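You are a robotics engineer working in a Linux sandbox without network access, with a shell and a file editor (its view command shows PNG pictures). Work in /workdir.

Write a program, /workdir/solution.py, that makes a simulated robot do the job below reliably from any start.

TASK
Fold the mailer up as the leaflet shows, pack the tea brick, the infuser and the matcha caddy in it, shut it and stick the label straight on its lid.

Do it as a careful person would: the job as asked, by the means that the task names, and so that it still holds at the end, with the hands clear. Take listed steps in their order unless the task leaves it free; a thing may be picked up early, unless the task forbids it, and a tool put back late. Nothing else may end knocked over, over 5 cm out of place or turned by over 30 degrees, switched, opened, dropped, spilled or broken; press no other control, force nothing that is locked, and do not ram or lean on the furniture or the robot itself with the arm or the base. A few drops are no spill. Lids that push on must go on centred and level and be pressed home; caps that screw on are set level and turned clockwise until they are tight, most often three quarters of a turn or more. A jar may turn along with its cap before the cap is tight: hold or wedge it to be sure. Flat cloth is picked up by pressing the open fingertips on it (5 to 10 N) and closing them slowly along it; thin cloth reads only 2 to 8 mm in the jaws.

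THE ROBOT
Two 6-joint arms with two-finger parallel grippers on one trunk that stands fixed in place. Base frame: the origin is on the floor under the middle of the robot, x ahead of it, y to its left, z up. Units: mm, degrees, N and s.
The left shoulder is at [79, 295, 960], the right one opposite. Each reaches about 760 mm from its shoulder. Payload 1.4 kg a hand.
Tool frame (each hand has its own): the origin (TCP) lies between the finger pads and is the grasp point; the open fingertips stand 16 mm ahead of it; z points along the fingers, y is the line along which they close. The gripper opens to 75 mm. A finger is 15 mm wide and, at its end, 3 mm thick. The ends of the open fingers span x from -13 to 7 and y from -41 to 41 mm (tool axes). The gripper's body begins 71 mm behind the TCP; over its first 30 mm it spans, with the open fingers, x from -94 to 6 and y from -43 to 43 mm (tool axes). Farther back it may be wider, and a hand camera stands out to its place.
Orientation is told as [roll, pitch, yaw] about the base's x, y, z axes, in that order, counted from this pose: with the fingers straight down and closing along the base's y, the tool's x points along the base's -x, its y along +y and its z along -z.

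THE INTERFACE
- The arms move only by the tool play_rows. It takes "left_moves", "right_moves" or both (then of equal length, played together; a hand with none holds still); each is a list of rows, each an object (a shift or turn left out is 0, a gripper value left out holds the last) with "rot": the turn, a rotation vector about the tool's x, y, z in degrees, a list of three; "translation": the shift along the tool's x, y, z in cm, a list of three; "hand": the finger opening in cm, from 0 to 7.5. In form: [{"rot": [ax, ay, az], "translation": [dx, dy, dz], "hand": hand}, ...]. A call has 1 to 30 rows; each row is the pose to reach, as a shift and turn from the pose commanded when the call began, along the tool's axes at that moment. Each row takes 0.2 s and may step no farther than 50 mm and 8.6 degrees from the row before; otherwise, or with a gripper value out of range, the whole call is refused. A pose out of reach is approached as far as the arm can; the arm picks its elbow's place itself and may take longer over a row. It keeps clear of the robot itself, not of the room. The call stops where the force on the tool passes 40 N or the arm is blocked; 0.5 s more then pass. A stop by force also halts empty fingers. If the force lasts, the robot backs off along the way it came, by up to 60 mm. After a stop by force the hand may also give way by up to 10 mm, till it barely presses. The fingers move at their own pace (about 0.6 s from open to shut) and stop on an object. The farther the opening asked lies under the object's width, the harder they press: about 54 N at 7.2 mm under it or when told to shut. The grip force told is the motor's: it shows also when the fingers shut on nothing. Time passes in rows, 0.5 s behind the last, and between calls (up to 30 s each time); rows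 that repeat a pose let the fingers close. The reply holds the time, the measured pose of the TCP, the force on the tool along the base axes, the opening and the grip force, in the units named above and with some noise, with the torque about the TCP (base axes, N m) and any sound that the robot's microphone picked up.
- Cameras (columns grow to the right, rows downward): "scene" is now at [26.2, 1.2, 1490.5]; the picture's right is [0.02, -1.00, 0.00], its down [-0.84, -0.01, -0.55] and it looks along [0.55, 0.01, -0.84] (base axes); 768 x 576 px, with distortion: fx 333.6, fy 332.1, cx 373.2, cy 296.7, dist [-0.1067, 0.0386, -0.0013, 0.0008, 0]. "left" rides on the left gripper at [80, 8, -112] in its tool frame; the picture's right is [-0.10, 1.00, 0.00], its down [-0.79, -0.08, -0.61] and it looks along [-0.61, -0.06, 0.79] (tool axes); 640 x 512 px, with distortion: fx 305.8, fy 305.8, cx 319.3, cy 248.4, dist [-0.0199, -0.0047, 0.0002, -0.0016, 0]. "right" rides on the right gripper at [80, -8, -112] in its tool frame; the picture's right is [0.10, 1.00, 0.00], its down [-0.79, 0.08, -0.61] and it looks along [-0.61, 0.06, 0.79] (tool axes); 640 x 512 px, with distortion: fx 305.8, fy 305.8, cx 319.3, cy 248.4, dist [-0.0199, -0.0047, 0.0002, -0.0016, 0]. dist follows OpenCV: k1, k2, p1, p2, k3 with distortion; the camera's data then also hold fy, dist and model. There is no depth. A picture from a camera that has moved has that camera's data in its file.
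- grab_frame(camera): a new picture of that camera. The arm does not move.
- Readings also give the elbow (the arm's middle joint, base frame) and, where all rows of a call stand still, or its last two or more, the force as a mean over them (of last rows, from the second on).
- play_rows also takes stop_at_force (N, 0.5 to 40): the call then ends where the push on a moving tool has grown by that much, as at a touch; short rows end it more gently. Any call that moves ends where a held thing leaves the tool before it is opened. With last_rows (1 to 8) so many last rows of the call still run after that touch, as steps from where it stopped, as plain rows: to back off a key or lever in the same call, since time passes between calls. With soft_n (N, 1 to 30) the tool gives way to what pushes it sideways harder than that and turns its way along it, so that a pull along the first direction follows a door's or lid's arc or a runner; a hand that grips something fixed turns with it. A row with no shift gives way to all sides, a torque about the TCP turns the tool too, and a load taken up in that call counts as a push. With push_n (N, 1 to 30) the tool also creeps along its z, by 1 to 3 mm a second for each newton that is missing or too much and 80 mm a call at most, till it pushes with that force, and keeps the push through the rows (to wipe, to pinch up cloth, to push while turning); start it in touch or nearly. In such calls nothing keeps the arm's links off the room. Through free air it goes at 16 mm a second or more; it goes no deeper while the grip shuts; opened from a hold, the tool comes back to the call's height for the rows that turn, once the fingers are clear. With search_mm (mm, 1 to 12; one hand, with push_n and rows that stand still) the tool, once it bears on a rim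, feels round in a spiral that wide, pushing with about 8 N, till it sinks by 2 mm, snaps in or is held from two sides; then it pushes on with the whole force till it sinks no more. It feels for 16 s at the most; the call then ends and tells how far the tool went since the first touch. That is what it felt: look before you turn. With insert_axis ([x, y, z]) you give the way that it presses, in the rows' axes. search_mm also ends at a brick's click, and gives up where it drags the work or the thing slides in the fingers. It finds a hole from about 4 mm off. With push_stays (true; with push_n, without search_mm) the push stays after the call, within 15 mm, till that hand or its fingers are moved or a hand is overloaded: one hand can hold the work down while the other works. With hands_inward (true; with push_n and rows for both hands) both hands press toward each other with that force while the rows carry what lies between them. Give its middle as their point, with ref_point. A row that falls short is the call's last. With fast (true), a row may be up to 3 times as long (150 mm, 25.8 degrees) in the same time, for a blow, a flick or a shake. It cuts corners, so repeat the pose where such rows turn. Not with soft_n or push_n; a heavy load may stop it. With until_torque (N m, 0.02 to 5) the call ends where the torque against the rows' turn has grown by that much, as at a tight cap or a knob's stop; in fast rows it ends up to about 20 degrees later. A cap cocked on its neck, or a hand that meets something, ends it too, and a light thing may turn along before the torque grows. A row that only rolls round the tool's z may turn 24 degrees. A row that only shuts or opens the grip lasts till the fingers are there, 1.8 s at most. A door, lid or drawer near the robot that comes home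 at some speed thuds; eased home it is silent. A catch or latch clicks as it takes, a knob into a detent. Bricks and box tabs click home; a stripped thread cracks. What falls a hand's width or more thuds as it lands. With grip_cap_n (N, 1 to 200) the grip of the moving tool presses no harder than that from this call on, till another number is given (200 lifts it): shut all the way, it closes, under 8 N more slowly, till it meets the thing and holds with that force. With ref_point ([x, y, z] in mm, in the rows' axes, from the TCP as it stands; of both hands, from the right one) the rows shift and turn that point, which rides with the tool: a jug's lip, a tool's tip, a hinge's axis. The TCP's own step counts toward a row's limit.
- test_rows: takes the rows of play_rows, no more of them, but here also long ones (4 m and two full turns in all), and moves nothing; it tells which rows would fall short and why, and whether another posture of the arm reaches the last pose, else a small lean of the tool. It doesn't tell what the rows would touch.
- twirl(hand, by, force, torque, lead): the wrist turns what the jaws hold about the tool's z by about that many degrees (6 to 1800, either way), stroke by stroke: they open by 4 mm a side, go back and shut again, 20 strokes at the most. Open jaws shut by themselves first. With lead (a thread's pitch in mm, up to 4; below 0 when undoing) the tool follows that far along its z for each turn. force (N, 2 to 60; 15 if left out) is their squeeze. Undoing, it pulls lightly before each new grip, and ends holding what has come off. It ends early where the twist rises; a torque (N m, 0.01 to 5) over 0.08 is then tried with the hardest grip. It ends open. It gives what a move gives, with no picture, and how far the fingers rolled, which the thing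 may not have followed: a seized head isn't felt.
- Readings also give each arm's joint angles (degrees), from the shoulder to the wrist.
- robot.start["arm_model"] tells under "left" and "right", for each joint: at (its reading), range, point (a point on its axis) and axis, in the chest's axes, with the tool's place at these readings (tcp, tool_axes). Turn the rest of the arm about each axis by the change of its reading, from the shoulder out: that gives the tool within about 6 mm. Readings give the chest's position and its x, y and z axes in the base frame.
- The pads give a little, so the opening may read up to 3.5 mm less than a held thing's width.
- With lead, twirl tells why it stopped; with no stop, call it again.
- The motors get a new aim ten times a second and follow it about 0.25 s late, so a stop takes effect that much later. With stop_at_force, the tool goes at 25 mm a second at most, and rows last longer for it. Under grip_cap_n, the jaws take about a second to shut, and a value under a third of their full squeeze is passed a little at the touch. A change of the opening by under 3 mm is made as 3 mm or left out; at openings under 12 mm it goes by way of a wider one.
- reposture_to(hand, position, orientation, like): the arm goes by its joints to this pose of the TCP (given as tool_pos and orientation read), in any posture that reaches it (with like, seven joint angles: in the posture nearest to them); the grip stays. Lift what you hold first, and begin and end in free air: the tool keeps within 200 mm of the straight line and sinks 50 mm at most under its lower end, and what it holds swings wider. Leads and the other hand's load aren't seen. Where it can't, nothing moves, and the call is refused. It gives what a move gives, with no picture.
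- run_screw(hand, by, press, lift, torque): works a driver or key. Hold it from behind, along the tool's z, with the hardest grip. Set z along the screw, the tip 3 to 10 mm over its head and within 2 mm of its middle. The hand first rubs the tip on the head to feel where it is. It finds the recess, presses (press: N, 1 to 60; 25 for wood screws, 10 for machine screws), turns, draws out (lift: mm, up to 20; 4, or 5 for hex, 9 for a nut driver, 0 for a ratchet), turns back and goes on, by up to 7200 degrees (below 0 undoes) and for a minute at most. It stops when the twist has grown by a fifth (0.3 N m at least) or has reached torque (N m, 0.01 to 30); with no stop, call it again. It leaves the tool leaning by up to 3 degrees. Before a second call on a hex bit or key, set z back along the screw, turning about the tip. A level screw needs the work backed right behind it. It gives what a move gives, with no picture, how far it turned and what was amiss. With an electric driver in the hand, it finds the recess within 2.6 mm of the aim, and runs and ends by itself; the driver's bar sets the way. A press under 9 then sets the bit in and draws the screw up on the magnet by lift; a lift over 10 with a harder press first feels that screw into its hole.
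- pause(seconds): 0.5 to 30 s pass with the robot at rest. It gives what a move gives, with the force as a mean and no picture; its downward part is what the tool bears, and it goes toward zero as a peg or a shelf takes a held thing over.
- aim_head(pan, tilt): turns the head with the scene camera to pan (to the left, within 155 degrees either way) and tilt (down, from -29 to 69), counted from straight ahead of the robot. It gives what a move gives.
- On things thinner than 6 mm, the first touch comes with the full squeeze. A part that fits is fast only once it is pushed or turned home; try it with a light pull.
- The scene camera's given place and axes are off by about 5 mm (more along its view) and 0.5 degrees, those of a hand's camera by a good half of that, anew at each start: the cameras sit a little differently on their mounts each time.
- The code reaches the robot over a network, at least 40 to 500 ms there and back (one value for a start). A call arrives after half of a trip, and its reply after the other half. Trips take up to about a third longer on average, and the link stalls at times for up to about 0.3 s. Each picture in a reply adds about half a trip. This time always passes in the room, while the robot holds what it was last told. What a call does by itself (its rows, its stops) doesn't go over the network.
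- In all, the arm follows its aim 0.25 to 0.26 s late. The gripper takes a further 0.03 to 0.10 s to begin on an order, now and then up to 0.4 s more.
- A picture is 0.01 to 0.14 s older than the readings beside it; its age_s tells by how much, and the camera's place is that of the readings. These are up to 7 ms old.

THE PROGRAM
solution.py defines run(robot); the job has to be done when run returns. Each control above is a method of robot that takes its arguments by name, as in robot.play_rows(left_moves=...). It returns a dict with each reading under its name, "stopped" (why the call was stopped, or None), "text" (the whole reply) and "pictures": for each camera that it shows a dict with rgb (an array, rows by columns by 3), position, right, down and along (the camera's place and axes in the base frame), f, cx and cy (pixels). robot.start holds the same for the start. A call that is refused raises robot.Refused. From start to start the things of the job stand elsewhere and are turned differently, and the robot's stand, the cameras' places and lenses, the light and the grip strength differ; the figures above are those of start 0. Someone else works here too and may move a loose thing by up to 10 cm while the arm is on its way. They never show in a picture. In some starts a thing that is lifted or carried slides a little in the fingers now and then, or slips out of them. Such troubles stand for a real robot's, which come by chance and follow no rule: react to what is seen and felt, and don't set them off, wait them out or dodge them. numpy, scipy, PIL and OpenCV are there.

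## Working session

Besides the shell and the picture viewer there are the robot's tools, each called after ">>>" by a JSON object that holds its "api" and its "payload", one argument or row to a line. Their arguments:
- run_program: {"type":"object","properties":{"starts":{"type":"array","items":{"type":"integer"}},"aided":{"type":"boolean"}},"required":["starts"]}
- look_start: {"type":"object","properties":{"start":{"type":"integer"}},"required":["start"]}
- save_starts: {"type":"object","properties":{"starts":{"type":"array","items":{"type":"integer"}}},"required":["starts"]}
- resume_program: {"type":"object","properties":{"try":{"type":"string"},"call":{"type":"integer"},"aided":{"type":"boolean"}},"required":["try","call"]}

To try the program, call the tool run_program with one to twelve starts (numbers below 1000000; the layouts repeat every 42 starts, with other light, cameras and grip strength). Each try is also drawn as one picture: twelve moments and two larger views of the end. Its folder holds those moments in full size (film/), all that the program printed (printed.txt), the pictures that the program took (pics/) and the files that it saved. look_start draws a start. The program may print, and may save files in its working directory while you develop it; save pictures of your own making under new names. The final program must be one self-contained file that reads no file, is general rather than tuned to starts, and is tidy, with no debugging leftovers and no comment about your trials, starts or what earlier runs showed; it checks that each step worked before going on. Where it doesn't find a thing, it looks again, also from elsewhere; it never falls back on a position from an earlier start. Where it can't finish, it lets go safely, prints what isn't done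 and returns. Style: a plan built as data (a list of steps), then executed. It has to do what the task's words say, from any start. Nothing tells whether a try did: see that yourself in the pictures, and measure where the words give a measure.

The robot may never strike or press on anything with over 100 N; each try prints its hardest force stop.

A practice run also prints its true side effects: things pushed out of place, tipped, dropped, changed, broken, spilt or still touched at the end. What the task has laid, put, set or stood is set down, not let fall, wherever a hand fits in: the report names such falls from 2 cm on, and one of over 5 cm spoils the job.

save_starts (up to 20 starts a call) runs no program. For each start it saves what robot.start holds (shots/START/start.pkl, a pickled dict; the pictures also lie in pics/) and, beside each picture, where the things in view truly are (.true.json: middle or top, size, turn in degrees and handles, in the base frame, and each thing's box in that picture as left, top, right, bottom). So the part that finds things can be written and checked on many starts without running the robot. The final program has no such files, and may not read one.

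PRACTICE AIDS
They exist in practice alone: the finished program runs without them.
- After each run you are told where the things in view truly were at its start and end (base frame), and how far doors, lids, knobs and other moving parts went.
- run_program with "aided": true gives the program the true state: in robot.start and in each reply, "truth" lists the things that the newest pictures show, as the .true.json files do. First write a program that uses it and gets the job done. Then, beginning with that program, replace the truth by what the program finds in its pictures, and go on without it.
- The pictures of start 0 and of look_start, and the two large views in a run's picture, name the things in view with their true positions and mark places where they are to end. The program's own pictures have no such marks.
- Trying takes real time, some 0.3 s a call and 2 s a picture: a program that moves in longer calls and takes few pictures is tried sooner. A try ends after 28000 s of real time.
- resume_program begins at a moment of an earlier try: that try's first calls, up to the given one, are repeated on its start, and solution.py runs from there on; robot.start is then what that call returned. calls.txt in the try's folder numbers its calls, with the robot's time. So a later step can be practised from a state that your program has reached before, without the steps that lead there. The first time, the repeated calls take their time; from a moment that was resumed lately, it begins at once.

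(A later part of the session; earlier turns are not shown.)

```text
truly, at the start (base frame, mm): mailer middle [474.0, 64.0, 741.0], turned -97.0 degrees; tea brick middle [613.0, 381.0, 755.0], turned 101.0 degrees; mailer inside top [478.0, 64.0, 743.0], turned -97.0 degrees; infuser middle [531.0, 366.0, 757.0], turned 97.0 degrees; matcha caddy middle [694.0, 382.0, 757.0], turned 97.0 degrees; mailer right front ear middle [380.0, -40.0, 741.0], turned to -0.0 degrees (shut 90.0, open 0.0); mailer front wall middle [392.0, 74.0, 741.0], turned to 0.0 degrees (shut 90.0, open 0.0); mailer right outer wall middle [460.0, -56.0, 741.0], turned to -0.0 degrees (shut 90.0, open 0.0); mailer right wall top middle [457.0, -87.0, 741.0], turned to 0.0 degrees (shut 90.0, open 0.0); mailer right inner wall middle [453.0, -117.0, 741.0], turned to 0.0 degrees (shut 90.0, open 0.0); mailer left front ear middle [406.0, 187.0, 741.0], turned to -0.0 degrees (shut 90.0, open 0.0); mailer right back ear middle [542.0, -59.0, 741.0], turned to 0.0 degrees (shut 90.0, open 0.0); mailer back wall middle [557.0, 54.0, 741.0], turned to -0.0 degrees (shut 90.0, open 0.0); mailer left outer wall middle [488.0, 184.0, 741.0], turned to -0.0 degrees (shut 90.0, open 0.0); mailer left wall top middle [492.0, 215.0, 741.0], turned to 0.0 degrees (shut 90.0, open 0.0); mailer right lid wing middle [627.0, -56.0, 741.0], turned to 0.0 degrees (shut 90.0, open 0.0)
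truly, at the end (base frame, mm): mailer middle [425.0, 21.0, 741.0], turned -90.0 degrees; label middle [425.0, 2.0, 796.0], turned -90.0 degrees; mailer left wall top middle [425.0, 112.0, 797.0], turned to 81.0 degrees (shut 90.0, open 0.0); mailer right wall top middle [424.0, -69.0, 797.0], turned to 80.4 degrees (shut 90.0, open 0.0); mailer left outer wall middle [425.0, 115.0, 769.0], turned to 89.6 degrees (shut 90.0, open 0.0); mailer right outer wall middle [424.0, -72.0, 769.0], turned to 89.6 degrees (shut 90.0, open 0.0); mailer left inner wall middle [425.0, 108.0, 771.0], turned to 98.2 degrees (shut 90.0, open 0.0); mailer right inner wall middle [424.0, -65.0, 771.0], turned to 98.8 degrees (shut 90.0, open 0.0); mailer lid middle [425.0, 21.0, 794.0], turned to 91.5 degrees (shut 90.0, open 0.0); label feeder middle [585.0, -255.0, 777.0], turned -109.0 degrees; mailer front wall middle [369.0, 22.0, 769.0], turned to 89.4 degrees (shut 90.0, open 0.0); mailer tuck flap middle [372.0, 22.0, 768.0], turned to 88.0 degrees (shut 90.0, open 0.0); mailer back wall middle [480.0, 21.0, 769.0], turned to 91.0 degrees (shut 90.0, open 0.0); order tray middle [625.0, 371.0, 744.0], turned 97.0 degrees
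truly, parts that move: mailer right front ear turns from 90 (shut) to 0 (open) degrees: -0 at the start, -10.2 to 153.9 on the way, 89.5 at the end; mailer front wall turns from 90 (shut) to 0 (open) degrees: 0 at the start, 0 to 139.8 on the way, 89.4 at the end; mailer right outer wall turns from 90 (shut) to 0 (open) degrees: -0 at the start, -0.1 to 90.3 on the way, 89.6 at the end; mailer right wall top turns from 90 (shut) to 0 (open) degrees: 0 at the start, 0 to 98.6 on the way, 80.4 at the end; mailer right inner wall turns from 90 (shut) to 0 (open) degrees: 0 at the start, 0 to 111.7 on the way, 98.8 at the end; mailer left front ear turns from 90 (shut) to 0 (open) degrees: -0 at the start, -10.2 to 154.2 on the way, 89.5 at the end; mailer right back ear turns from 90 (shut) to 0 (open) degrees: 0 at the start, -69.1 to 156.8 on the way, 89.5 at the end; mailer back wall turns from 90 (shut) to 0 (open) degrees: -0 at the start, -1.1 to 159.6 on the way, 91 at the end

start 150: the program ran to its end; ended at 811 s after 379 calls; force stops 0; side effects: none; picture: runs/116_start150/film.png
truly, at the start (base frame, mm): mailer middle [354.0, -21.0, 741.0], turned -79.0 degrees; tea brick middle [418.0, 350.0, 755.0], turned -107.0 degrees; mailer inside top [358.0, -20.0, 743.0], turned -79.0 degrees; infuser middle [496.0, 324.0, 757.0], turned -111.0 degrees; matcha caddy middle [346.0, 387.0, 757.0], turned -111.0 degrees; label middle [392.0, -308.0, 815.0], turned -117.0 degrees; mailer front wall middle [273.0, -36.0, 741.0], turned to 0.0 degrees (shut 90.0, open 0.0); mailer right front ear middle [295.0, -148.0, 741.0], turned to -0.0 degrees (shut 90.0, open 0.0); mailer right outer wall middle [376.0, -140.0, 741.0], turned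 to -0.0 degrees (shut 90.0, open 0.0); mailer right wall top middle [382.0, -170.0, 741.0], turned to 0.0 degrees (shut 90.0, open 0.0); mailer right inner wall middle [388.0, -200.0, 741.0], turned to 0.0 degrees (shut 90.0, open 0.0); mailer right back ear middle [455.0, -118.0, 741.0], turned to 0.0 degrees (shut 90.0, open 0.0); mailer back wall middle [436.0, -5.0, 741.0], turned to -0.0 degrees (shut 90.0, open 0.0); mailer left front ear middle [253.0, 76.0, 741.0], turned to -0.0 degrees (shut 90.0, open 0.0); mailer left outer wall middle [332.0, 98.0, 741.0], turned to -0.0 degrees (shut 90.0, open 0.0); mailer left back ear middle [413.0, 107.0, 741.0], turned to 0.0 degrees (shut 90.0, open 0.0)
truly, at the end (base frame, mm): mailer middle [390.0, 22.0, 741.0], turned -89.0 degrees; label middle [389.0, 4.0, 796.0], turned -88.0 degrees; mailer left wall top middle [388.0, 112.0, 797.0], turned to 80.4 degrees (shut 90.0, open 0.0); mailer right wall top middle [391.0, -68.0, 797.0], turned to 79.6 degrees (shut 90.0, open 0.0); mailer left outer wall middle [388.0, 116.0, 769.0], turned to 89.6 degrees (shut 90.0, open 0.0); mailer left inner wall middle [388.0, 109.0, 771.0], turned to 98.7 degrees (shut 90.0, open 0.0); mailer right outer wall middle [391.0, -71.0, 769.0], turned to 89.6 degrees (shut 90.0, open 0.0); mailer right inner wall middle [391.0, -64.0, 771.0], turned to 99.5 degrees (shut 90.0, open 0.0); label feeder middle [428.0, -326.0, 777.0], turned -117.0 degrees; order tray middle [424.0, 352.0, 744.0], turned -111.0 degrees; mailer lid middle [390.0, 22.0, 794.0], turned to 91.5 degrees (shut 90.0, open 0.0); mailer back wall middle [445.0, 23.0, 769.0], turned to 91.0 degrees (shut 90.0, open 0.0); mailer front wall middle [334.0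, 21.0, 769.0], turned to 89.4 degrees (shut 90.0, open 0.0); mailer leaflet middle [779.0, -37.0, 873.0], turned -90.0 degrees
truly, parts that move: mailer front wall turns from 90 (shut) to 0 (open) degrees: 0 at the start, 0 to 141 on the way, 89.4 at the end; mailer right front ear turns from 90 (shut) to 0 (open) degrees: -0 at the start, -13 to 153.8 on the way, 89.5 at the end; mailer right outer wall turns from 90 (shut) to 0 (open) degrees: -0 at the start, -0.1 to 90.4 on the way, 89.6 at the end; mailer right wall top turns from 90 (shut) to 0 (open) degrees: 0 at the start, 0 to 98.4 on the way, 79.6 at the end; mailer right inner wall turns from 90 (shut) to 0 (open) degrees: 0 at the start, 0 to 113.8 on the way, 99.5 at the end; mailer right back ear turns from 90 (shut) to 0 (open) degrees: 0 at the start, -71.8 to 157.8 on the way, 89.5 at the end; mailer back wall turns from 90 (shut) to 0 (open) degrees: -0 at the start, -0.6 to 160.4 on the way, 91 at the end; mailer left front ear turns from 90 (shut) to 0 (open) degrees: -0 at the start, -13 to 153.9 on the way, 89.5 at the end

start 151: the program ran to its end; ended at 768 s after 385 calls; force stops 1, the hardest at 40 N; side effects: none; picture: runs/116_start151/film.png
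truly, at the start (base frame, mm): mailer middle [438.0, 117.0, 741.0], turned -99.0 degrees; tea brick middle [544.0, 462.0, 755.0], turned -78.0 degrees; mailer inside top [442.0, 117.0, 743.0], turned -99.0 degrees; infuser middle [626.0, 477.0, 757.0], turned -82.0 degrees; matcha caddy middle [464.0, 460.0, 757.0], turned -82.0 degrees; label middle [508.0, -214.0, 815.0], turned -87.0 degrees; mailer left front ear middle [375.0, 243.0, 741.0], turned to -0.0 degrees (shut 90.0, open 0.0); mailer left inner wall middle [466.0, 297.0, 741.0], turned to 0.0 degrees (shut 90.0, open 0.0); mailer left wall top middle [462.0, 267.0, 741.0], turned to 0.0 degrees (shut 90.0, open 0.0); mailer left outer wall middle [457.0, 237.0, 741.0], turned to -0.0 degrees (shut 90.0, open 0.0); mailer front wall middle [356.0, 130.0, 741.0], turned to 0.0 degrees (shut 90.0, open 0.0); order tray middle [549.0, 466.0, 744.0], turned -82.0 degrees; mailer left back ear middle [536.0, 217.0, 741.0], turned to 0.0 degrees (shut 90.0, open 0.0); label feeder middle [548.0, -211.0, 777.0], turned -87.0 degrees; mailer back wall middle [520.0, 104.0, 741.0], turned to -0.0 degrees (shut 90.0, open 0.0); mailer right inner wall middle [410.0, -63.0, 741.0], turned to 0.0 degrees (shut 90.0, open 0.0)
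truly, at the end (base frame, mm): mailer middle [394.0, 55.0, 741.0], turned -90.0 degrees; label middle [394.0, 36.0, 796.0], turned -90.0 degrees; mailer left wall top middle [395.0, 145.0, 797.0], turned to 80.9 degrees (shut 90.0, open 0.0); mailer right wall top middle [394.0, -36.0, 797.0], turned to 80.9 degrees (shut 90.0, open 0.0); mailer left outer wall middle [395.0, 148.0, 769.0], turned to 89.6 degrees (shut 90.0, open 0.0); mailer right outer wall middle [394.0, -39.0, 769.0], turned to 89.6 degrees (shut 90.0, open 0.0); mailer left inner wall middle [395.0, 141.0, 771.0], turned to 98.3 degrees (shut 90.0, open 0.0); mailer right inner wall middle [394.0, -32.0, 771.0], turned to 98.2 degrees (shut 90.0, open 0.0); label feeder middle [548.0, -211.0, 777.0], turned -87.0 degrees; mailer lid middle [395.0, 55.0, 794.0], turned to 91.5 degrees (shut 90.0, open 0.0); mailer back wall middle [449.0, 54.0, 769.0], turned to 91.0 degrees (shut 90.0, open 0.0); mailer front wall middle [338.0, 55.0, 769.0], turned to 89.4 degrees (shut 90.0, open 0.0); order tray middle [549.0, 466.0, 744.0], turned -82.0 degrees
truly, parts that move: mailer left front ear turns from 90 (shut) to 0 (open) degrees: -0 at the start, -6.8 to 154.3 on the way, 89.5 at the end; mailer left inner wall turns from 90 (shut) to 0 (open) degrees: 0 at the start, 0 to 112.1 on the way, 98.3 at the end; mailer left wall top turns from 90 (shut) to 0 (open) degrees: 0 at the start, 0 to 98.1 on the way, 80.9 at the end; mailer left outer wall turns from 90 (shut) to 0 (open) degrees: -0 at the start, -0 to 90.1 on the way, 89.6 at the end; mailer front wall turns from 90 (shut) to 0 (open) degrees: 0 at the start, 0 to 138.7 on the way, 89.4 at the end; mailer left back ear turns from 90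 (shut) to 0 (open) degrees: 0 at the start, -73 to 158.6 on the way, 89.5 at the end; mailer back wall turns from 90 (shut) to 0 (open) degrees: -0 at the start, -0.8 to 160.8 on the way, 91 at the end; mailer right inner wall turns from 90 (shut) to 0 (open) degrees: 0 at the start, 0 to 111.1 on the way, 98.2 at the end

start 153: the program ran to its end; ended at 763 s after 365 calls; force stops 0; side effects: none; picture: runs/116_start153/film.png
truly, at the start (base frame, mm): mailer middle [306.0, -11.0, 741.0], turned -84.0 degrees; tea brick middle [354.0, 318.0, 755.0], turned -84.0 degrees; mailer inside top [310.0, -11.0, 743.0], turned -84.0 degrees; infuser middle [436.0, 324.0, 757.0], turned -88.0 degrees; matcha caddy middle [273.0, 325.0, 757.0], turned -88.0 degrees; label middle [310.0, -390.0, 815.0], turned -89.0 degrees; mailer front wall middle [224.0, -20.0, 741.0], turned to 0.0 degrees (shut 90.0, open 0.0); mailer right front ear middle [237.0, -134.0, 741.0], turned to -0.0 degrees (shut 90.0, open 0.0); mailer right outer wall middle [319.0, -132.0, 741.0], turned to -0.0 degrees (shut 90.0, open 0.0); mailer right wall top middle [323.0, -162.0, 741.0], turned to 0.0 degrees (shut 90.0, open 0.0); mailer back wall middle [389.0, -2.0, 741.0], turned to -0.0 degrees (shut 90.0, open 0.0); mailer right back ear middle [400.0, -116.0, 741.0], turned to 0.0 degrees (shut 90.0, open 0.0); mailer right inner wall middle [326.0, -192.0, 741.0], turned to 0.0 degrees (shut 90.0, open 0.0); mailer left front ear middle [212.0, 93.0, 741.0], turned to -0.0 degrees (shut 90.0, open 0.0); mailer left outer wall middle [293.0, 109.0, 741.0], turned to -0.0 degrees (shut 90.0, open 0.0); mailer left inner wall middle [286.0, 170.0, 741.0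], turned to 0.0 degrees (shut 90.0, open 0.0)
truly, at the end (base frame, mm): mailer middle [392.0, 28.0, 741.0], turned -90.0 degrees; label middle [390.0, 6.0, 796.0], turned -88.0 degrees; mailer left wall top middle [391.0, 118.0, 797.0], turned to 81.0 degrees (shut 90.0, open 0.0); mailer right wall top middle [392.0, -62.0, 797.0], turned to 79.9 degrees (shut 90.0, open 0.0); mailer left outer wall middle [391.0, 121.0, 769.0], turned to 89.6 degrees (shut 90.0, open 0.0); mailer right outer wall middle [392.0, -66.0, 769.0], turned to 89.6 degrees (shut 90.0, open 0.0); mailer left inner wall middle [391.0, 114.0, 771.0], turned to 98.2 degrees (shut 90.0, open 0.0); mailer right inner wall middle [392.0, -59.0, 771.0], turned to 99.2 degrees (shut 90.0, open 0.0); order tray middle [354.0, 322.0, 744.0], turned -89.0 degrees; mailer lid middle [392.0, 28.0, 794.0], turned to 91.5 degrees (shut 90.0, open 0.0); label feeder middle [350.0, -390.0, 777.0], turned -89.0 degrees; mailer back wall middle [447.0, 28.0, 769.0], turned to 91.0 degrees (shut 90.0, open 0.0); mailer front wall middle [336.0, 27.0, 769.0], turned to 89.4 degrees (shut 90.0, open 0.0); mailer leaflet middle [731.0, 10.0, 873.0], turned -80.0 degrees
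truly, parts that move: mailer front wall turns from 90 (shut) to 0 (open) degrees: 0 at the start, 0 to 138.8 on the way, 89.4 at the end; mailer right front ear turns from 90 (shut) to 0 (open) degrees: -0 at the start, -8.4 to 154.3 on the way, 89.5 at the end; mailer right outer wall turns from 90 (shut) to 0 (open) degrees: -0 at the start, -0.1 to 90.3 on the way, 89.6 at the end; mailer right wall top turns from 90 (shut) to 0 (open) degrees: 0 at the start, 0 to 98.3 on the way, 79.9 at the end; mailer back wall turns from 90 (shut) to 0 (open) degrees: -0 at the start, -0.6 to 160.7 on the way, 91 at the end; mailer right back ear turns from 90 (shut) to 0 (open) degrees: 0 at the start, -73 to 155.7 on the way, 89.5 at the end; mailer right inner wall turns from 90 (shut) to 0 (open) degrees: 0 at the start, 0 to 113.9 on the way, 99.2 at the end; mailer left front ear turns from 90 (shut) to 0 (open) degrees: -0 at the start, -8.4 to 152.9 on the way, 89.5 at the end

start 154: the program ran to its end; ended at 832 s after 392 calls; force stops 1, the hardest at 40 N; side effects: none; picture: runs/116_start154/film.png
truly, at the start (base frame, mm): mailer middle [348.0, -34.0, 741.0], turned -93.0 degrees; tea brick middle [403.0, 368.0, 755.0], turned 68.0 degrees; mailer inside top [352.0, -35.0, 743.0], turned -93.0 degrees; infuser middle [326.0, 401.0, 757.0], turned 64.0 degrees; matcha caddy middle [471.0, 326.0, 757.0], turned 64.0 degrees; label middle [357.0, -344.0, 815.0], turned -98.0 degrees; mailer front wall middle [266.0, -30.0, 741.0], turned to 0.0 degrees (shut 90.0, open 0.0); mailer right front ear middle [261.0, -144.0, 741.0], turned to -0.0 degrees (shut 90.0, open 0.0); mailer right outer wall middle [342.0, -155.0, 741.0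], turned to -0.0 degrees (shut 90.0, open 0.0); mailer left front ear middle [273.0, 84.0, 741.0], turned to -0.0 degrees (shut 90.0, open 0.0); mailer right wall top middle [340.0, -186.0, 741.0], turned to 0.0 degrees (shut 90.0, open 0.0); mailer left outer wall middle [355.0, 86.0, 741.0], turned to -0.0 degrees (shut 90.0, open 0.0); mailer back wall middle [431.0, -39.0, 741.0], turned to -0.0 degrees (shut 90.0, open 0.0); mailer right inner wall middle [339.0, -216.0, 741.0], turned to 0.0 degrees (shut 90.0, open 0.0); mailer left wall top middle [356.0, 117.0, 741.0], turned to 0.0 degrees (shut 90.0, open 0.0); mailer right back ear middle [424.0, -153.0, 741.0], turned to 0.0 degrees (shut 90.0, open 0.0)
truly, at the end (base frame, mm): mailer middle [393.0, 14.0, 741.0], turned -91.0 degrees; label middle [397.0, -9.0, 796.0], turned -90.0 degrees; mailer left wall top middle [394.0, 104.0, 797.0], turned to 80.9 degrees (shut 90.0, open 0.0); mailer right wall top middle [392.0, -76.0, 797.0], turned to 80.8 degrees (shut 90.0, open 0.0); mailer left outer wall middle [394.0, 107.0, 769.0], turned to 89.6 degrees (shut 90.0, open 0.0); mailer left inner wall middle [394.0, 100.0, 771.0], turned to 98.2 degrees (shut 90.0, open 0.0); mailer right outer wall middle [392.0, -80.0, 769.0], turned to 89.6 degrees (shut 90.0, open 0.0); mailer right inner wall middle [392.0, -72.0, 771.0], turned to 98.4 degrees (shut 90.0, open 0.0); label feeder middle [397.0, -349.0, 777.0], turned -98.0 degrees; order tray middle [397.0, 367.0, 744.0], turned 64.0 degrees; mailer lid middle [394.0, 14.0, 794.0], turned to 91.5 degrees (shut 90.0, open 0.0); mailer back wall middle [448.0, 13.0, 769.0], turned to 91.0 degrees (shut 90.0, open 0.0); mailer tuck flap middle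 [341.0, 15.0, 768.0], turned to 88.0 degrees (shut 90.0, open 0.0); mailer front wall middle [338.0, 15.0, 769.0], turned to 89.4 degrees (shut 90.0, open 0.0); mailer leaflet middle [789.0, 22.0, 873.0], turned -95.0 degrees
truly, parts that move: mailer front wall turns from 90 (shut) to 0 (open) degrees: 0 at the start, 0 to 132 on the way, 89.4 at the end; mailer right front ear turns from 90 (shut) to 0 (open) degrees: -0 at the start, -0 to 154.2 on the way, 89.5 at the end; mailer right outer wall turns from 90 (shut) to 0 (open) degrees: -0 at the start, -0.1 to 90.3 on the way, 89.6 at the end; mailer left front ear turns from 90 (shut) to 0 (open) degrees: -0 at the start, -0.3 to 153.9 on the way, 89.5 at the end; mailer right wall top turns from 90 (shut) to 0 (open) degrees: 0 at the start, 0 to 98.4 on the way, 80.8 at the end; mailer left outer wall turns from 90 (shut) to 0 (open) degrees: -0 at the start, -0 to 90.1 on the way, 89.6 at the end; mailer back wall turns from 90 (shut) to 0 (open) degrees: -0 at the start, -0.8 to 160.2 on the way, 91 at the end; mailer right inner wall turns from 90 (shut) to 0 (open) degrees: 0 at the start, 0 to 104 on the way, 98.4 at the end

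start 156: the program ran to its end; ended at 676 s after 349 calls; force stops 0; side effects: none; picture: runs/116_start156/film.png
truly, at the start (base frame, mm): mailer middle [420.0, -76.0, 741.0], turned -98.0 degrees; tea brick middle [488.0, 322.0, 755.0], turned 109.0 degrees; mailer inside top [424.0, -76.0, 743.0], turned -98.0 degrees; infuser middle [409.0, 296.0, 757.0], turned 105.0 degrees; matcha caddy middle [568.0, 334.0, 757.0], turned 105.0 degrees; label middle [471.0, -389.0, 815.0], turned -94.0 degrees; mailer right front ear middle [324.0, -178.0, 741.0], turned to -0.0 degrees (shut 90.0, open 0.0); mailer front wall middle [338.0, -65.0, 741.0], turned to 0.0 degrees (shut 90.0, open 0.0); mailer right outer wall middle [404.0, -196.0, 741.0], turned to -0.0 degrees (shut 90.0, open 0.0); mailer right wall top middle [400.0, -226.0, 741.0], turned to 0.0 degrees (shut 90.0, open 0.0); mailer right inner wall middle [396.0, -256.0, 741.0], turned to 0.0 degrees (shut 90.0, open 0.0); mailer left front ear middle [354.0, 48.0, 741.0], turned to -0.0 degrees (shut 90.0, open 0.0); mailer right back ear middle [486.0, -200.0, 741.0], turned to 0.0 degrees (shut 90.0, open 0.0); mailer back wall middle [502.0, -87.0, 741.0], turned to -0.0 degrees (shut 90.0, open 0.0); mailer left outer wall middle [436.0, 44.0, 741.0], turned to -0.0 degrees (shut 90.0, open 0.0); mailer left wall top middle [440.0, 75.0, 741.0], turned to 0.0 degrees (shut 90.0, open 0.0)
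truly, at the end (base frame, mm): mailer middle [386.0, 20.0, 741.0], turned -89.0 degrees; label middle [387.0, 0.0, 796.0], turned -89.0 degrees; mailer left wall top middle [384.0, 111.0, 797.0], turned to 80.5 degrees (shut 90.0, open 0.0); mailer right wall top middle [388.0, -70.0, 797.0], turned to 80.1 degrees (shut 90.0, open 0.0); mailer left outer wall middle [384.0, 114.0, 769.0], turned to 89.6 degrees (shut 90.0, open 0.0); mailer left inner wall middle [385.0, 107.0, 771.0], turned to 98.7 degrees (shut 90.0, open 0.0); mailer right outer wall middle [388.0, -73.0, 769.0], turned to 89.6 degrees (shut 90.0, open 0.0); mailer right inner wall middle [388.0, -66.0, 771.0], turned to 99.0 degrees (shut 90.0, open 0.0); order tray middle [485.0, 317.0, 744.0], turned 105.0 degrees; mailer lid middle [387.0, 20.0, 794.0], turned to 91.5 degrees (shut 90.0, open 0.0); mailer back wall middle [441.0, 22.0, 769.0], turned to 91.0 degrees (shut 90.0, open 0.0); mailer front wall middle [331.0, 19.0, 769.0], turned to 89.4 degrees (shut 90.0, open 0.0); label feeder middle [511.0, -391.0, 777.0], turned -94.0 degrees
truly, parts that move: mailer right front ear turns from 90 (shut) to 0 (open) degrees: -0 at the start, -6.1 to 153.3 on the way, 89.5 at the end; mailer front wall turns from 90 (shut) to 0 (open) degrees: 0 at the start, 0 to 138.2 on the way, 89.4 at the end; mailer right outer wall turns from 90 (shut) to 0 (open) degrees: -0 at the start, -0.1 to 90.1 on the way, 89.6 at the end; mailer right wall top turns from 90 (shut) to 0 (open) degrees: 0 at the start, 0 to 98.3 on the way, 80.1 at the end; mailer right inner wall turns from 90 (shut) to 0 (open) degrees: 0 at the start, 0 to 113.1 on the way, 99 at the end; mailer left front ear turns from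 90 (shut) to 0 (open) degrees: -0 at the start, -6.1 to 154.3 on the way, 89.5 at the end; mailer right back ear turns from 90 (shut) to 0 (open) degrees: 0 at the start, -72.4 to 157.6 on the way, 89.5 at the end; mailer back wall turns from 90 (shut) to 0 (open) degrees: -0 at the start, -0.7 to 160.5 on the way, 91 at the end
```

```bash
cd /workdir && cat src/*.py > solution.py && wc solution.py && awk 'length>130' solution.py | head; python3 -m pyflakes solution.py 2>&1 | head; ls dev runs | tail -80
```

```text
 1552  9246 74562 solution.py
python3.13: No module named pyflakes
104_start61
105_start3
105_start45
105_start56
105_start60
106_start102
106_start103
106_start18
106_start42
106_start47
106_start50
106_start51
106_start52
106_start54
106_start56
106_start57
106_start87
107_start20
107_start21
107_start22
107_start23
107_start24
107_start25
107_start26
107_start27
107_start28
107_start29
107_start30
107_start31
109_start22
109_start25
109_start26
109_start27
109_start29
109_start31
109_start45
109_start63
109_start64
109_start65
109_start68
109_start73
110_start31
111_start65
112_start31
113_start101
113_start103
113_start65
113_start84
113_start86
113_start88
113_start89
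113_start91
113_start93
113_start95
113_start97
113_start99
114_start106
114_start109
114_start110
114_start115
114_start127
114_start129
114_start132
114_start134
114_start136
114_start138
114_start140
114_start142
116_start106
116_start109
116_start129
116_start144
116_start146
116_start147
116_start148
116_start150
116_start151
116_start153
116_start154
116_start156
```

```bash
cd /workdir && sed -n 1,420p solution.py
```

```text
"""Folds a card mailer, packs the tea brick, the infuser and the matcha caddy in it, shuts it and labels it.

The steps are listed in PLAN, at the end of this file. Units: mm, degrees, N and s.
"""

import contextlib
import copy
import functools
import itertools
import re

import cv2
import numpy as np
from scipy import ndimage
from scipy.optimize import least_squares
from scipy.spatial import cKDTree
from scipy.spatial.transform import Rotation

# ---------------------------------------------------------------- geometry

HANDS = ("left", "right")
SIDE = {"left": 1, "right": -1}
OTHER = {"left": "right", "right": "left"}
X, Y, Z = np.eye(3)
FINGERS_DOWN = np.diag([-1.0, 1.0, -1.0])
TIP = 16.0
TABLE = 740.0
CARD = 2.8


def vec(*values):
    return np.array(values, float)


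def unit(v):
    v = np.asarray(v, float)
    return v / np.linalg.norm(v, axis=-1, keepdims=True)


def sin(degrees):
    return np.sin(np.radians(degrees))


def cos(degrees):
    return np.cos(np.radians(degrees))


def atan(y, x):
    return np.degrees(np.arctan2(y, x))


def turn(rotvec):
    """The matrix of a rotation vector given in degrees."""
    return cv2.Rodrigues(np.radians(np.asarray(rotvec, float)))[0]


def rotvec(matrix):
    return Rotation.from_matrix(matrix).as_rotvec(degrees=True)


def frame(position=(0, 0, 0), axes=None):
    pose = np.eye(4)
    pose[:3, 3] = position
    if axes is not None:
        pose[:3, :3] = axes
    return pose


def on_table(x, y, yaw):
    return frame((x, y, TABLE), turn(Z * yaw))


def nudge(six):
    """The pose of a shift (mm) and a rotation vector (degrees)."""
    return frame(six[:3], turn(six[3:6]))


def inverse(pose):
    return frame(-pose[:3, :3].T @ pose[:3, 3], pose[:3, :3].T)


def carry(pose, points):
    return np.asarray(points, float) @ pose[:3, :3].T + pose[:3, 3]


def gap(pose, other):
    """Shift and turn that lead from the other pose to this one."""
    return np.r_[pose[:3, 3] - other[:3, 3], rotvec(pose[:3, :3] @ other[:3, :3].T)]


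# ---------------------------------------------------------------- the arms

UPPER_ARM, FOREARM, ELBOW_CRANK, WRIST_LINK = 264.0, 252.24, 13.76, 74.0
WRIST_TO_TIP = vec(44.0, 0.0, 166.3 + TIP)
JOINT_LOW = vec(-140, -88, 22, -88, -88, -118)
JOINT_HIGH = vec(140, 118, 175, 88, 88, 118)


def arm_chain(hand, q):
    """Fingertip pose and the places of shoulder, elbow and wrist joints at the angles q."""
    swing = turn(Z * q[0])
    pitch = q[1] + q[2] - 90 + q[3]
    shoulder = vec(60, 300 * SIDE[hand], 960) + 20 * swing[:, 0]
    elbow = shoulder + UPPER_ARM * swing @ vec(sin(q[1]), 0, cos(q[1]))
    lean = q[1] + q[2] - ELBOW_CRANK
    cuff = elbow + FOREARM * swing @ vec(sin(lean), 0, cos(lean))
    link = swing @ turn(Y * pitch)
    wrist = cuff + WRIST_LINK * link[:, 0]
    axes = link @ turn(Z * q[4]) @ turn(Y * 90) @ turn(Z * q[5])
    return frame(wrist + axes @ WRIST_TO_TIP, axes), [shoulder, elbow, cuff, wrist, wrist + 60 * link[:, 2]]


def arm_levers(hand, q):
    """How the fingertips move with each joint, in metres per radian."""
    pose, (shoulder, elbow, cuff, wrist, motor) = arm_chain(hand, q)
    across = turn(Z * q[0])[:, 1]
    axes = [Z, across, across, across, unit(motor - wrist), pose[:3, 2]]
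    pivots = [vec(60, 300 * SIDE[hand], 0), shoulder, elbow, cuff, wrist, wrist]
    return np.cross(axes, pose[:3, 3] - pivots).T / 1000


def arm_angles(hand, pose):
    """The joint angles that put the fingertips at the pose."""
    axes = pose[:3, :3]
    wrist = pose[:3, 3] - axes @ WRIST_TO_TIP - vec(60, 300 * SIDE[hand], 960)
    swing = atan(wrist[1], wrist[0])
    local = turn(-Z * swing) @ axes
    pitch = atan(-local[2, 2], local[0, 2])
    splay = atan(local[1, 2], np.hypot(local[0, 2], local[2, 2]))
    rest = (turn(Y * pitch) @ turn(Z * splay) @ turn(Y * 90)).T @ local
    out = np.hypot(wrist[0], wrist[1]) - 20 - WRIST_LINK * cos(pitch)
    up = wrist[2] + WRIST_LINK * sin(pitch)
    cosine = (out**2 + up**2 - UPPER_ARM**2 - FOREARM**2) / (2 * UPPER_ARM * FOREARM)
    bend = np.degrees(np.arccos(np.clip(cosine, -1, 1))) - 200 * max(cosine - 1, 0)
    lift = 90 - atan(up, out) - atan(FOREARM * sin(bend), UPPER_ARM + FOREARM * cos(bend))
    elbow = bend + ELBOW_CRANK
    return vec(swing, lift, elbow, pitch - lift - elbow + 90, splay, atan(rest[1, 0], rest[0, 0]))


# ---------------------------------------------------------------- the mailer
# Its frame: u toward the lid, v to the left, z up from the table, origin under the middle of the base.


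def both_sides(half):
    return half + [(u, -v) for u, v in half[::-1] if v]


def panel_table():
    """name: (parent, a point on the crease, the way out from the crease, outline), all on the flat blank."""
    table = {
        "base": (None, (-55.5, 0), (1, 0), both_sides([(-55.5, 93.3), (55.5, 93.3)])),
        "front": ("base", (-55.5, 0), (-1, 0),
                  both_sides([(-99.5, 0), (-101, 5.5), (-105, 9.3), (-110, 11), (-110, 90), (-55.5, 90)])),
        "back": ("base", (55.5, 0), (1, 0), both_sides([(55.5, 90), (110.4, 90)])),
        "lid": ("back", (110.4, 0), (1, 0), both_sides([(110.4, 82.6), (218, 82.6)])),
        "tuck": ("lid", (218, 0), (1, 0),
                 both_sides([(218, 77), (245, 77), (253.4, 75.3), (260.6, 70.6), (265.3, 63.4), (267, 55)]))}
    for side, s in SIDE.items():
        ear = [(59, 90), (59, 136), (62.5, 140), (92.7, 140), (106.5, 116.5), (108, 90)]
        for name, parent, crease, outline in (
                ("front ear", "front", 90, [(-u, v) for u, v in ear[::-1]]),
                ("back ear", "back", 90, ear),
                ("outer", "base", 93.3, [(-56.7, 93.3), (-56.7, 148.3), (56.7, 148.3), (56.7, 93.3)]),
                ("top", side + " outer", 148.3, [(-53.3, 148.3), (-53, 155.1), (53, 155.1), (53.3, 148.3)]),
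                ("inner", side + " top", 155.1, [(-53, 155.1), (-50.5, 207), (50.5, 207), (53, 155.1)]),
                ("wing", "lid", 82.6, [(113.3, 82.6), (115, 91), (120, 99.5), (126, 106.3), (133, 111.7),
                                       (145, 119.5), (158.5, 127), (195, 127), (210, 82.6)])):
            table[f"{side} {name}"] = (parent, (0, s * crease), (0, s), [(u, s * v) for u, v in outline[::s]])
    return table


PANELS = panel_table()


def crease_pose(name, angle):
    _, crease, way, _ = PANELS[name]
    pivot = vec(*crease, CARD / 2)
    axes = turn(vec(way[1], -way[0], 0) * angle)
    return frame(pivot - axes @ pivot, axes)


def panel_pose(name, folds):
    """Carries points of the flat blank to where the folds (name: degrees) put that panel."""
    return panel_pose(PANELS[name][0], folds) @ crease_pose(name, folds.get(name, 0)) if name else np.eye(4)


# ---------------------------------------------------------------- pictures


class Picture:
    """A picture with its camera; pose holds the camera's right, down and along axes."""

    def __init__(self, data):
        axes = Rotation.from_matrix(np.column_stack([data["right"], data["down"], data["along"]])).as_matrix()
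        self.pose = frame(data["position"], axes)
        self.focal = vec(data["f"], data.get("fy", data["f"]))
        self.centre = vec(data["cx"], data["cy"])
        self.dist = np.array(data.get("dist", np.zeros(5)), float)
        self.rgb = np.float32(data["rgb"])

    def outline(self):
        return card_outline(self)

    def placed(self, pose):
        other = copy.copy(self)
        other.pose = pose
        return other

    def project(self, points):
        local = (np.asarray(points, float) - self.pose[:3, 3]) @ self.pose[:3, :3]
        depth = np.maximum(local[..., 2], 1)
        x, y = local[..., 0] / depth, local[..., 1] / depth
        k1, k2, p1, p2, k3 = self.dist
        r = np.minimum(x * x + y * y, 3)
        a, b = np.clip(x, -2, 2), np.clip(y, -2, 2)
        bent = [x * k + 2 * p1 * a * b + p2 * (r + 2 * a * a), y * k + p1 * (r + 2 * b * b) + 2 * p2 * a * b]
        return np.stack(bent, -1) * self.focal + self.centre

    def shows(self, pixels, border=5):
        return ((pixels > border) & (pixels < vec(*self.rgb.shape[1::-1]) - 1 - border)).all(-1)


def sample(image, pixels):
    return ndimage.map_coordinates(image, [pixels[..., 1], pixels[..., 0]], order=1, mode="nearest")


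def table_tint(picture):
    """The colour in which the camera shows the grey table."""
    pixels = picture.project(np.mgrid[350:640:10, -520:530:10, TABLE:TABLE + 1].reshape(3, -1).T)
    columns, rows = np.int32(pixels[picture.shows(pixels)]).T
    colours = picture.rgb[rows, columns]
    light = colours.mean(1)
    grey = (np.ptp(colours, axis=1) < 0.25 * light) & (light > 0.6 * np.percentile(light, 90)) & (colours.max(1) < 250)
    tint = np.median(np.vstack([colours[grey], np.ones(3)]), 0)
    return tint / tint.mean()


def card_colours(rgb):
    """Brightness, warmth and the mask of brown card."""
    red, green, blue = cv2.split(cv2.GaussianBlur(rgb.astype(np.float32), (0, 0), 0.7))
    light = (red + green + blue) / 3
    warm = red - blue
    mask = (warm > 0.17 * (light + 25)) & (light > 22) & (green > blue + 0.3 * warm) & (green < red)
    return light, warm, mask.astype(np.uint8)


def card_outline(picture):
    """Places and outward normals of the edges between card and what is light behind it."""
    light, warm, mask = card_colours(picture.rgb)
    _, labels, stats, _ = cv2.connectedComponentsWithStats(cv2.morphologyEx(mask, cv2.MORPH_OPEN, np.ones((3, 3))))
    mask = (stats[:, cv2.CC_STAT_AREA] > 150)[labels] & (labels > 0)
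    contours = cv2.findContours(mask.astype(np.uint8), cv2.RETR_LIST, cv2.CHAIN_APPROX_NONE)[0]
    pixels = np.vstack([np.zeros((0, 2))] + [contour[:, 0] for contour in contours if len(contour) > 15])
    pixels = pixels[picture.shows(pixels)]
    soft = cv2.GaussianBlur(warm, (0, 0), 1.4)
    normals = unit(1e-6 - np.c_[tuple(sample(cv2.Sobel(soft, cv2.CV_32F, *way), pixels) for way in ((1, 0), (0, 1)))])
    steps = np.arange(-3.5, 3.6, 0.5)
    profile = sample(warm, pixels[:, None] + steps[:, None] * normals[:, None])
    inside, outside = profile[:, :2].mean(1, keepdims=True), profile[:, -2:].mean(1, keepdims=True)
    shift = steps[0] - 0.25 + 0.5 * np.clip((profile - outside) / (inside - outside + 1e-6), 0, 1).sum(1)
    beyond = sample(light, pixels[:, None] + vec(3, 5, 8)[:, None] * normals[:, None]).max(1)
    clean = (outside < 0.5 * inside - 2)[:, 0] & (beyond > 0.8 * np.median(np.append(light[mask], 70)))
    return (pixels + shift[:, None] * normals)[clean], normals[clean]


def along_edges(polygons, step):
    """Points along closed polygons, with the directions of their edges."""
    points, ways = [], []
    for polygon in polygons:
        for a, b in zip(polygon, np.roll(polygon, -1, 0)):
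            count = max(1, int(np.linalg.norm(b - a) / step))
            points.append(a + np.outer((np.arange(count) + 0.5) / count, b - a))
            ways.append(np.tile(unit(b - a), (count, 1)))
    return np.vstack(points), np.vstack(ways)


def fingertip_pixels(pictures):
    """Where the ends of the two open fingers show in a hand camera's pictures."""
    red = np.median([picture.rgb[175:270, :, 0] for picture in pictures], 0).astype(np.float32)
    tips = []
    for left in (205, 360):
        patch = cv2.resize(red[:, left:left + 75], None, fx=4, fy=4, interpolation=cv2.INTER_CUBIC)
        dark = patch < (np.percentile(patch, 5) + np.percentile(patch, 70)) / 2
        _, labels, stats, _ = cv2.connectedComponentsWithStats(dark.astype(np.uint8))
        rows, columns = np.nonzero(labels == 1 + stats[1:, cv2.CC_STAT_AREA].argmax())
        tips.append((left + (columns[:300].mean() - 1.5) / 4, 175 + (rows[:300].mean() - 1.5) / 4))
    return np.array(tips)


# ---------------------------------------------------------------- seeing the mailer


def rim_table():
    """Points along both faces' outlines of all panels, their directions, and the panel of each."""
    points, ways, owners = [], [], []
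    for index, (_, _, _, outline) in enumerate(PANELS.values()):
        places, along = along_edges([np.array(outline, float)], 1.5)
        for z in (0, CARD):
            points.append(np.c_[places, np.full(len(places), z)])
            ways.append(np.c_[along, np.zeros(len(places))])
            owners.append(np.full(len(places), index))
    return np.vstack(points), np.vstack(ways), np.concatenate(owners)


RIM_POINTS, RIM_WAYS, RIM_OWNERS = rim_table()


def panel_poses(box, folds):
    poses = {None: box}
    for name, (parent, *_) in PANELS.items():
        poses[name] = poses[parent] @ crease_pose(name, folds.get(name, 0))
    return np.array(list(poses.values())[1:])


def rims(poses, which=slice(None), step=0.0):
    own = poses[RIM_OWNERS[which]]
    return np.einsum("nij,nj->ni", own[:, :3, :3], RIM_POINTS[which] + step * RIM_WAYS[which]) + own[:, :3, 3]


def shadow(picture, poses):
    """The mask of the mailer in the picture."""
    mask = np.zeros(picture.rgb.shape[:2], np.uint8)
    for pose, (_, _, _, outline) in zip(poses, PANELS.values()):
        low, high = (np.int32(8 * np.clip(picture.project(carry(pose, np.c_[outline, np.full(len(outline), z)])), -3e3, 3e3))
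                     for z in (0, CARD))
        for face in [low, high, *np.stack([low, high, np.roll(high, 1, 0), np.roll(low, 1, 0)], 1)]:
            cv2.fillPoly(mask, [face], 1, shift=3)
    return mask


def silhouette(picture, poses):
    """The rim points on the mailer's outline in the picture: their numbers, pixels and outward normals."""
    mask = cv2.morphologyEx(shadow(picture, poses), cv2.MORPH_CLOSE, np.ones((3, 3)))
    pixels = picture.project(rims(poses))
    normals = unit(picture.project(rims(poses, step=0.5)) - pixels + 1e-9)[:, ::-1] * (-1, 1)
    ahead, behind = (sample(np.float32(mask), pixels + s * 1.6 * normals) > 0.5 for s in (1, -1))
    which = np.flatnonzero((ahead != behind) & picture.shows(pixels, -40))
    return which, pixels[which], (normals * np.where(ahead, -1, 1)[:, None])[which]


def fit_mailer(pictures, box, folds, spreads):
    """Fits the mailer's outline. spreads tells how far "box" (x, y, yaw), each fold and each picture's camera may be off.

    Returns what the fit found for each of them (and as "support" the length of outline that it explains), its
    covariance, and the share of each picture's outline that fits."""
    ends = np.cumsum([np.size(spread) for spread in spreads.values()])
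    width = np.hstack(list(spreads.values())).astype(float)

    def state(x):
        parts = dict(zip(spreads, np.split(x * width, ends[:-1])))
        shift = parts.pop("box", np.zeros(3))
        found = {"box": box @ nudge((shift[0], shift[1], 0, 0, 0, shift[2]))}
        found.update({picture: picture.pose @ nudge(parts.pop(picture, np.zeros(6))) for picture in pictures})
        return {**folds, **found, **{name: folds.get(name, 0) + part[0] for name, part in parts.items()}}

    def misfit(x, pairs):
        now = state(x)
        poses = panel_poses(now["box"], now)
        return np.concatenate([((picture.placed(now[picture]).project(rims(poses, which)) - seen) * normals).sum(1)
                               for picture, (which, seen, normals) in zip(pictures, pairs)])

    x = np.zeros(len(width))
    for scale in (36, 24, 16, 10, 6, 4, 2.5, 1.5, 1, 0.7, 0.7, 0.5):
        now, pairs, counts, support = state(x), [], [], 0
        for picture in pictures:
            seen, outward = picture.outline
            which, pixels, normals = silhouette(picture.placed(now[picture]), panel_poses(now["box"], now))
            weight = 3 * min(scale, 15) + 2
            far, index = cKDTree(np.c_[pixels, weight * normals]).query(np.c_[seen, weight * outward])
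            close = far < 2.5 * scale + 3
            pairs.append((which[index[close]], seen[close], normals[index[close]]))
            counts.append(max((far < 40).sum(), 30))
            size = np.linalg.norm(gap(picture.pose, box)[:3]) / picture.focal[0]
            support += size * np.maximum(1 - (far / (1.5 + 4 / size))**2, 0).sum()
        off = misfit(x, pairs)
        slopes = np.column_stack([(misfit(x + 0.01 * way, pairs) - off) / 0.01 for way in np.eye(len(x))])
        step = np.zeros(len(x))
        for _ in range(4):
            weights = 0.05 / (scale**2 + (off + slopes @ step)**2)
            firmness = slopes.T * weights @ slopes + np.eye(len(x))
            step = -np.linalg.solve(firmness, slopes.T @ (weights * off) + x)
        x += step
    scatter = np.linalg.inv(firmness) * np.outer(width, width)
    unsure = {key: scatter[a:b, a:b] for key, a, b in zip(spreads, np.r_[0, ends], ends)}
    fitting = np.split(np.abs(off + slopes @ step) < 1.5, np.cumsum([len(pair[0]) for pair in pairs])[:-1])
    return {**state(x), "support": support}, unsure, [part.sum() / count for part, count in zip(fitting, counts)]


# ---------------------------------------------------------------- seeing the other things

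TRAY_FLOOR, FEEDER_TOP = 746.0, 815.0


def block(length, width, height):
    return np.array([(a * length / 2, b * width / 2, z) for a in (-1, 1) for b in (-1, 1) for z in (0, height)])


def drum(width, height):
    return np.array([(cos(a) * width / 2, sin(a) * width / 2, z) for a in range(0, 360, 15) for z in (0, height)])


def disc(width):
    return cv2.getStructuringElement(cv2.MORPH_ELLIPSE, (2 * int(width / 2) + 1,) * 2)


def closed(image, width):
    return cv2.morphologyEx(np.float32(image), cv2.MORPH_CLOSE, disc(width))


def filled(mask, width):
    """Joins the parts of a mask that lie near each other, and fills each group's hull."""
    mask = np.uint8(closed(mask, width))
    for contour in cv2.findContours(mask, cv2.RETR_EXTERNAL, cv2.CHAIN_APPROX_SIMPLE)[0]:
        cv2.fillConvexPoly(mask, cv2.convexHull(contour), 1)
    return mask


def votes(mask, rgb):
```

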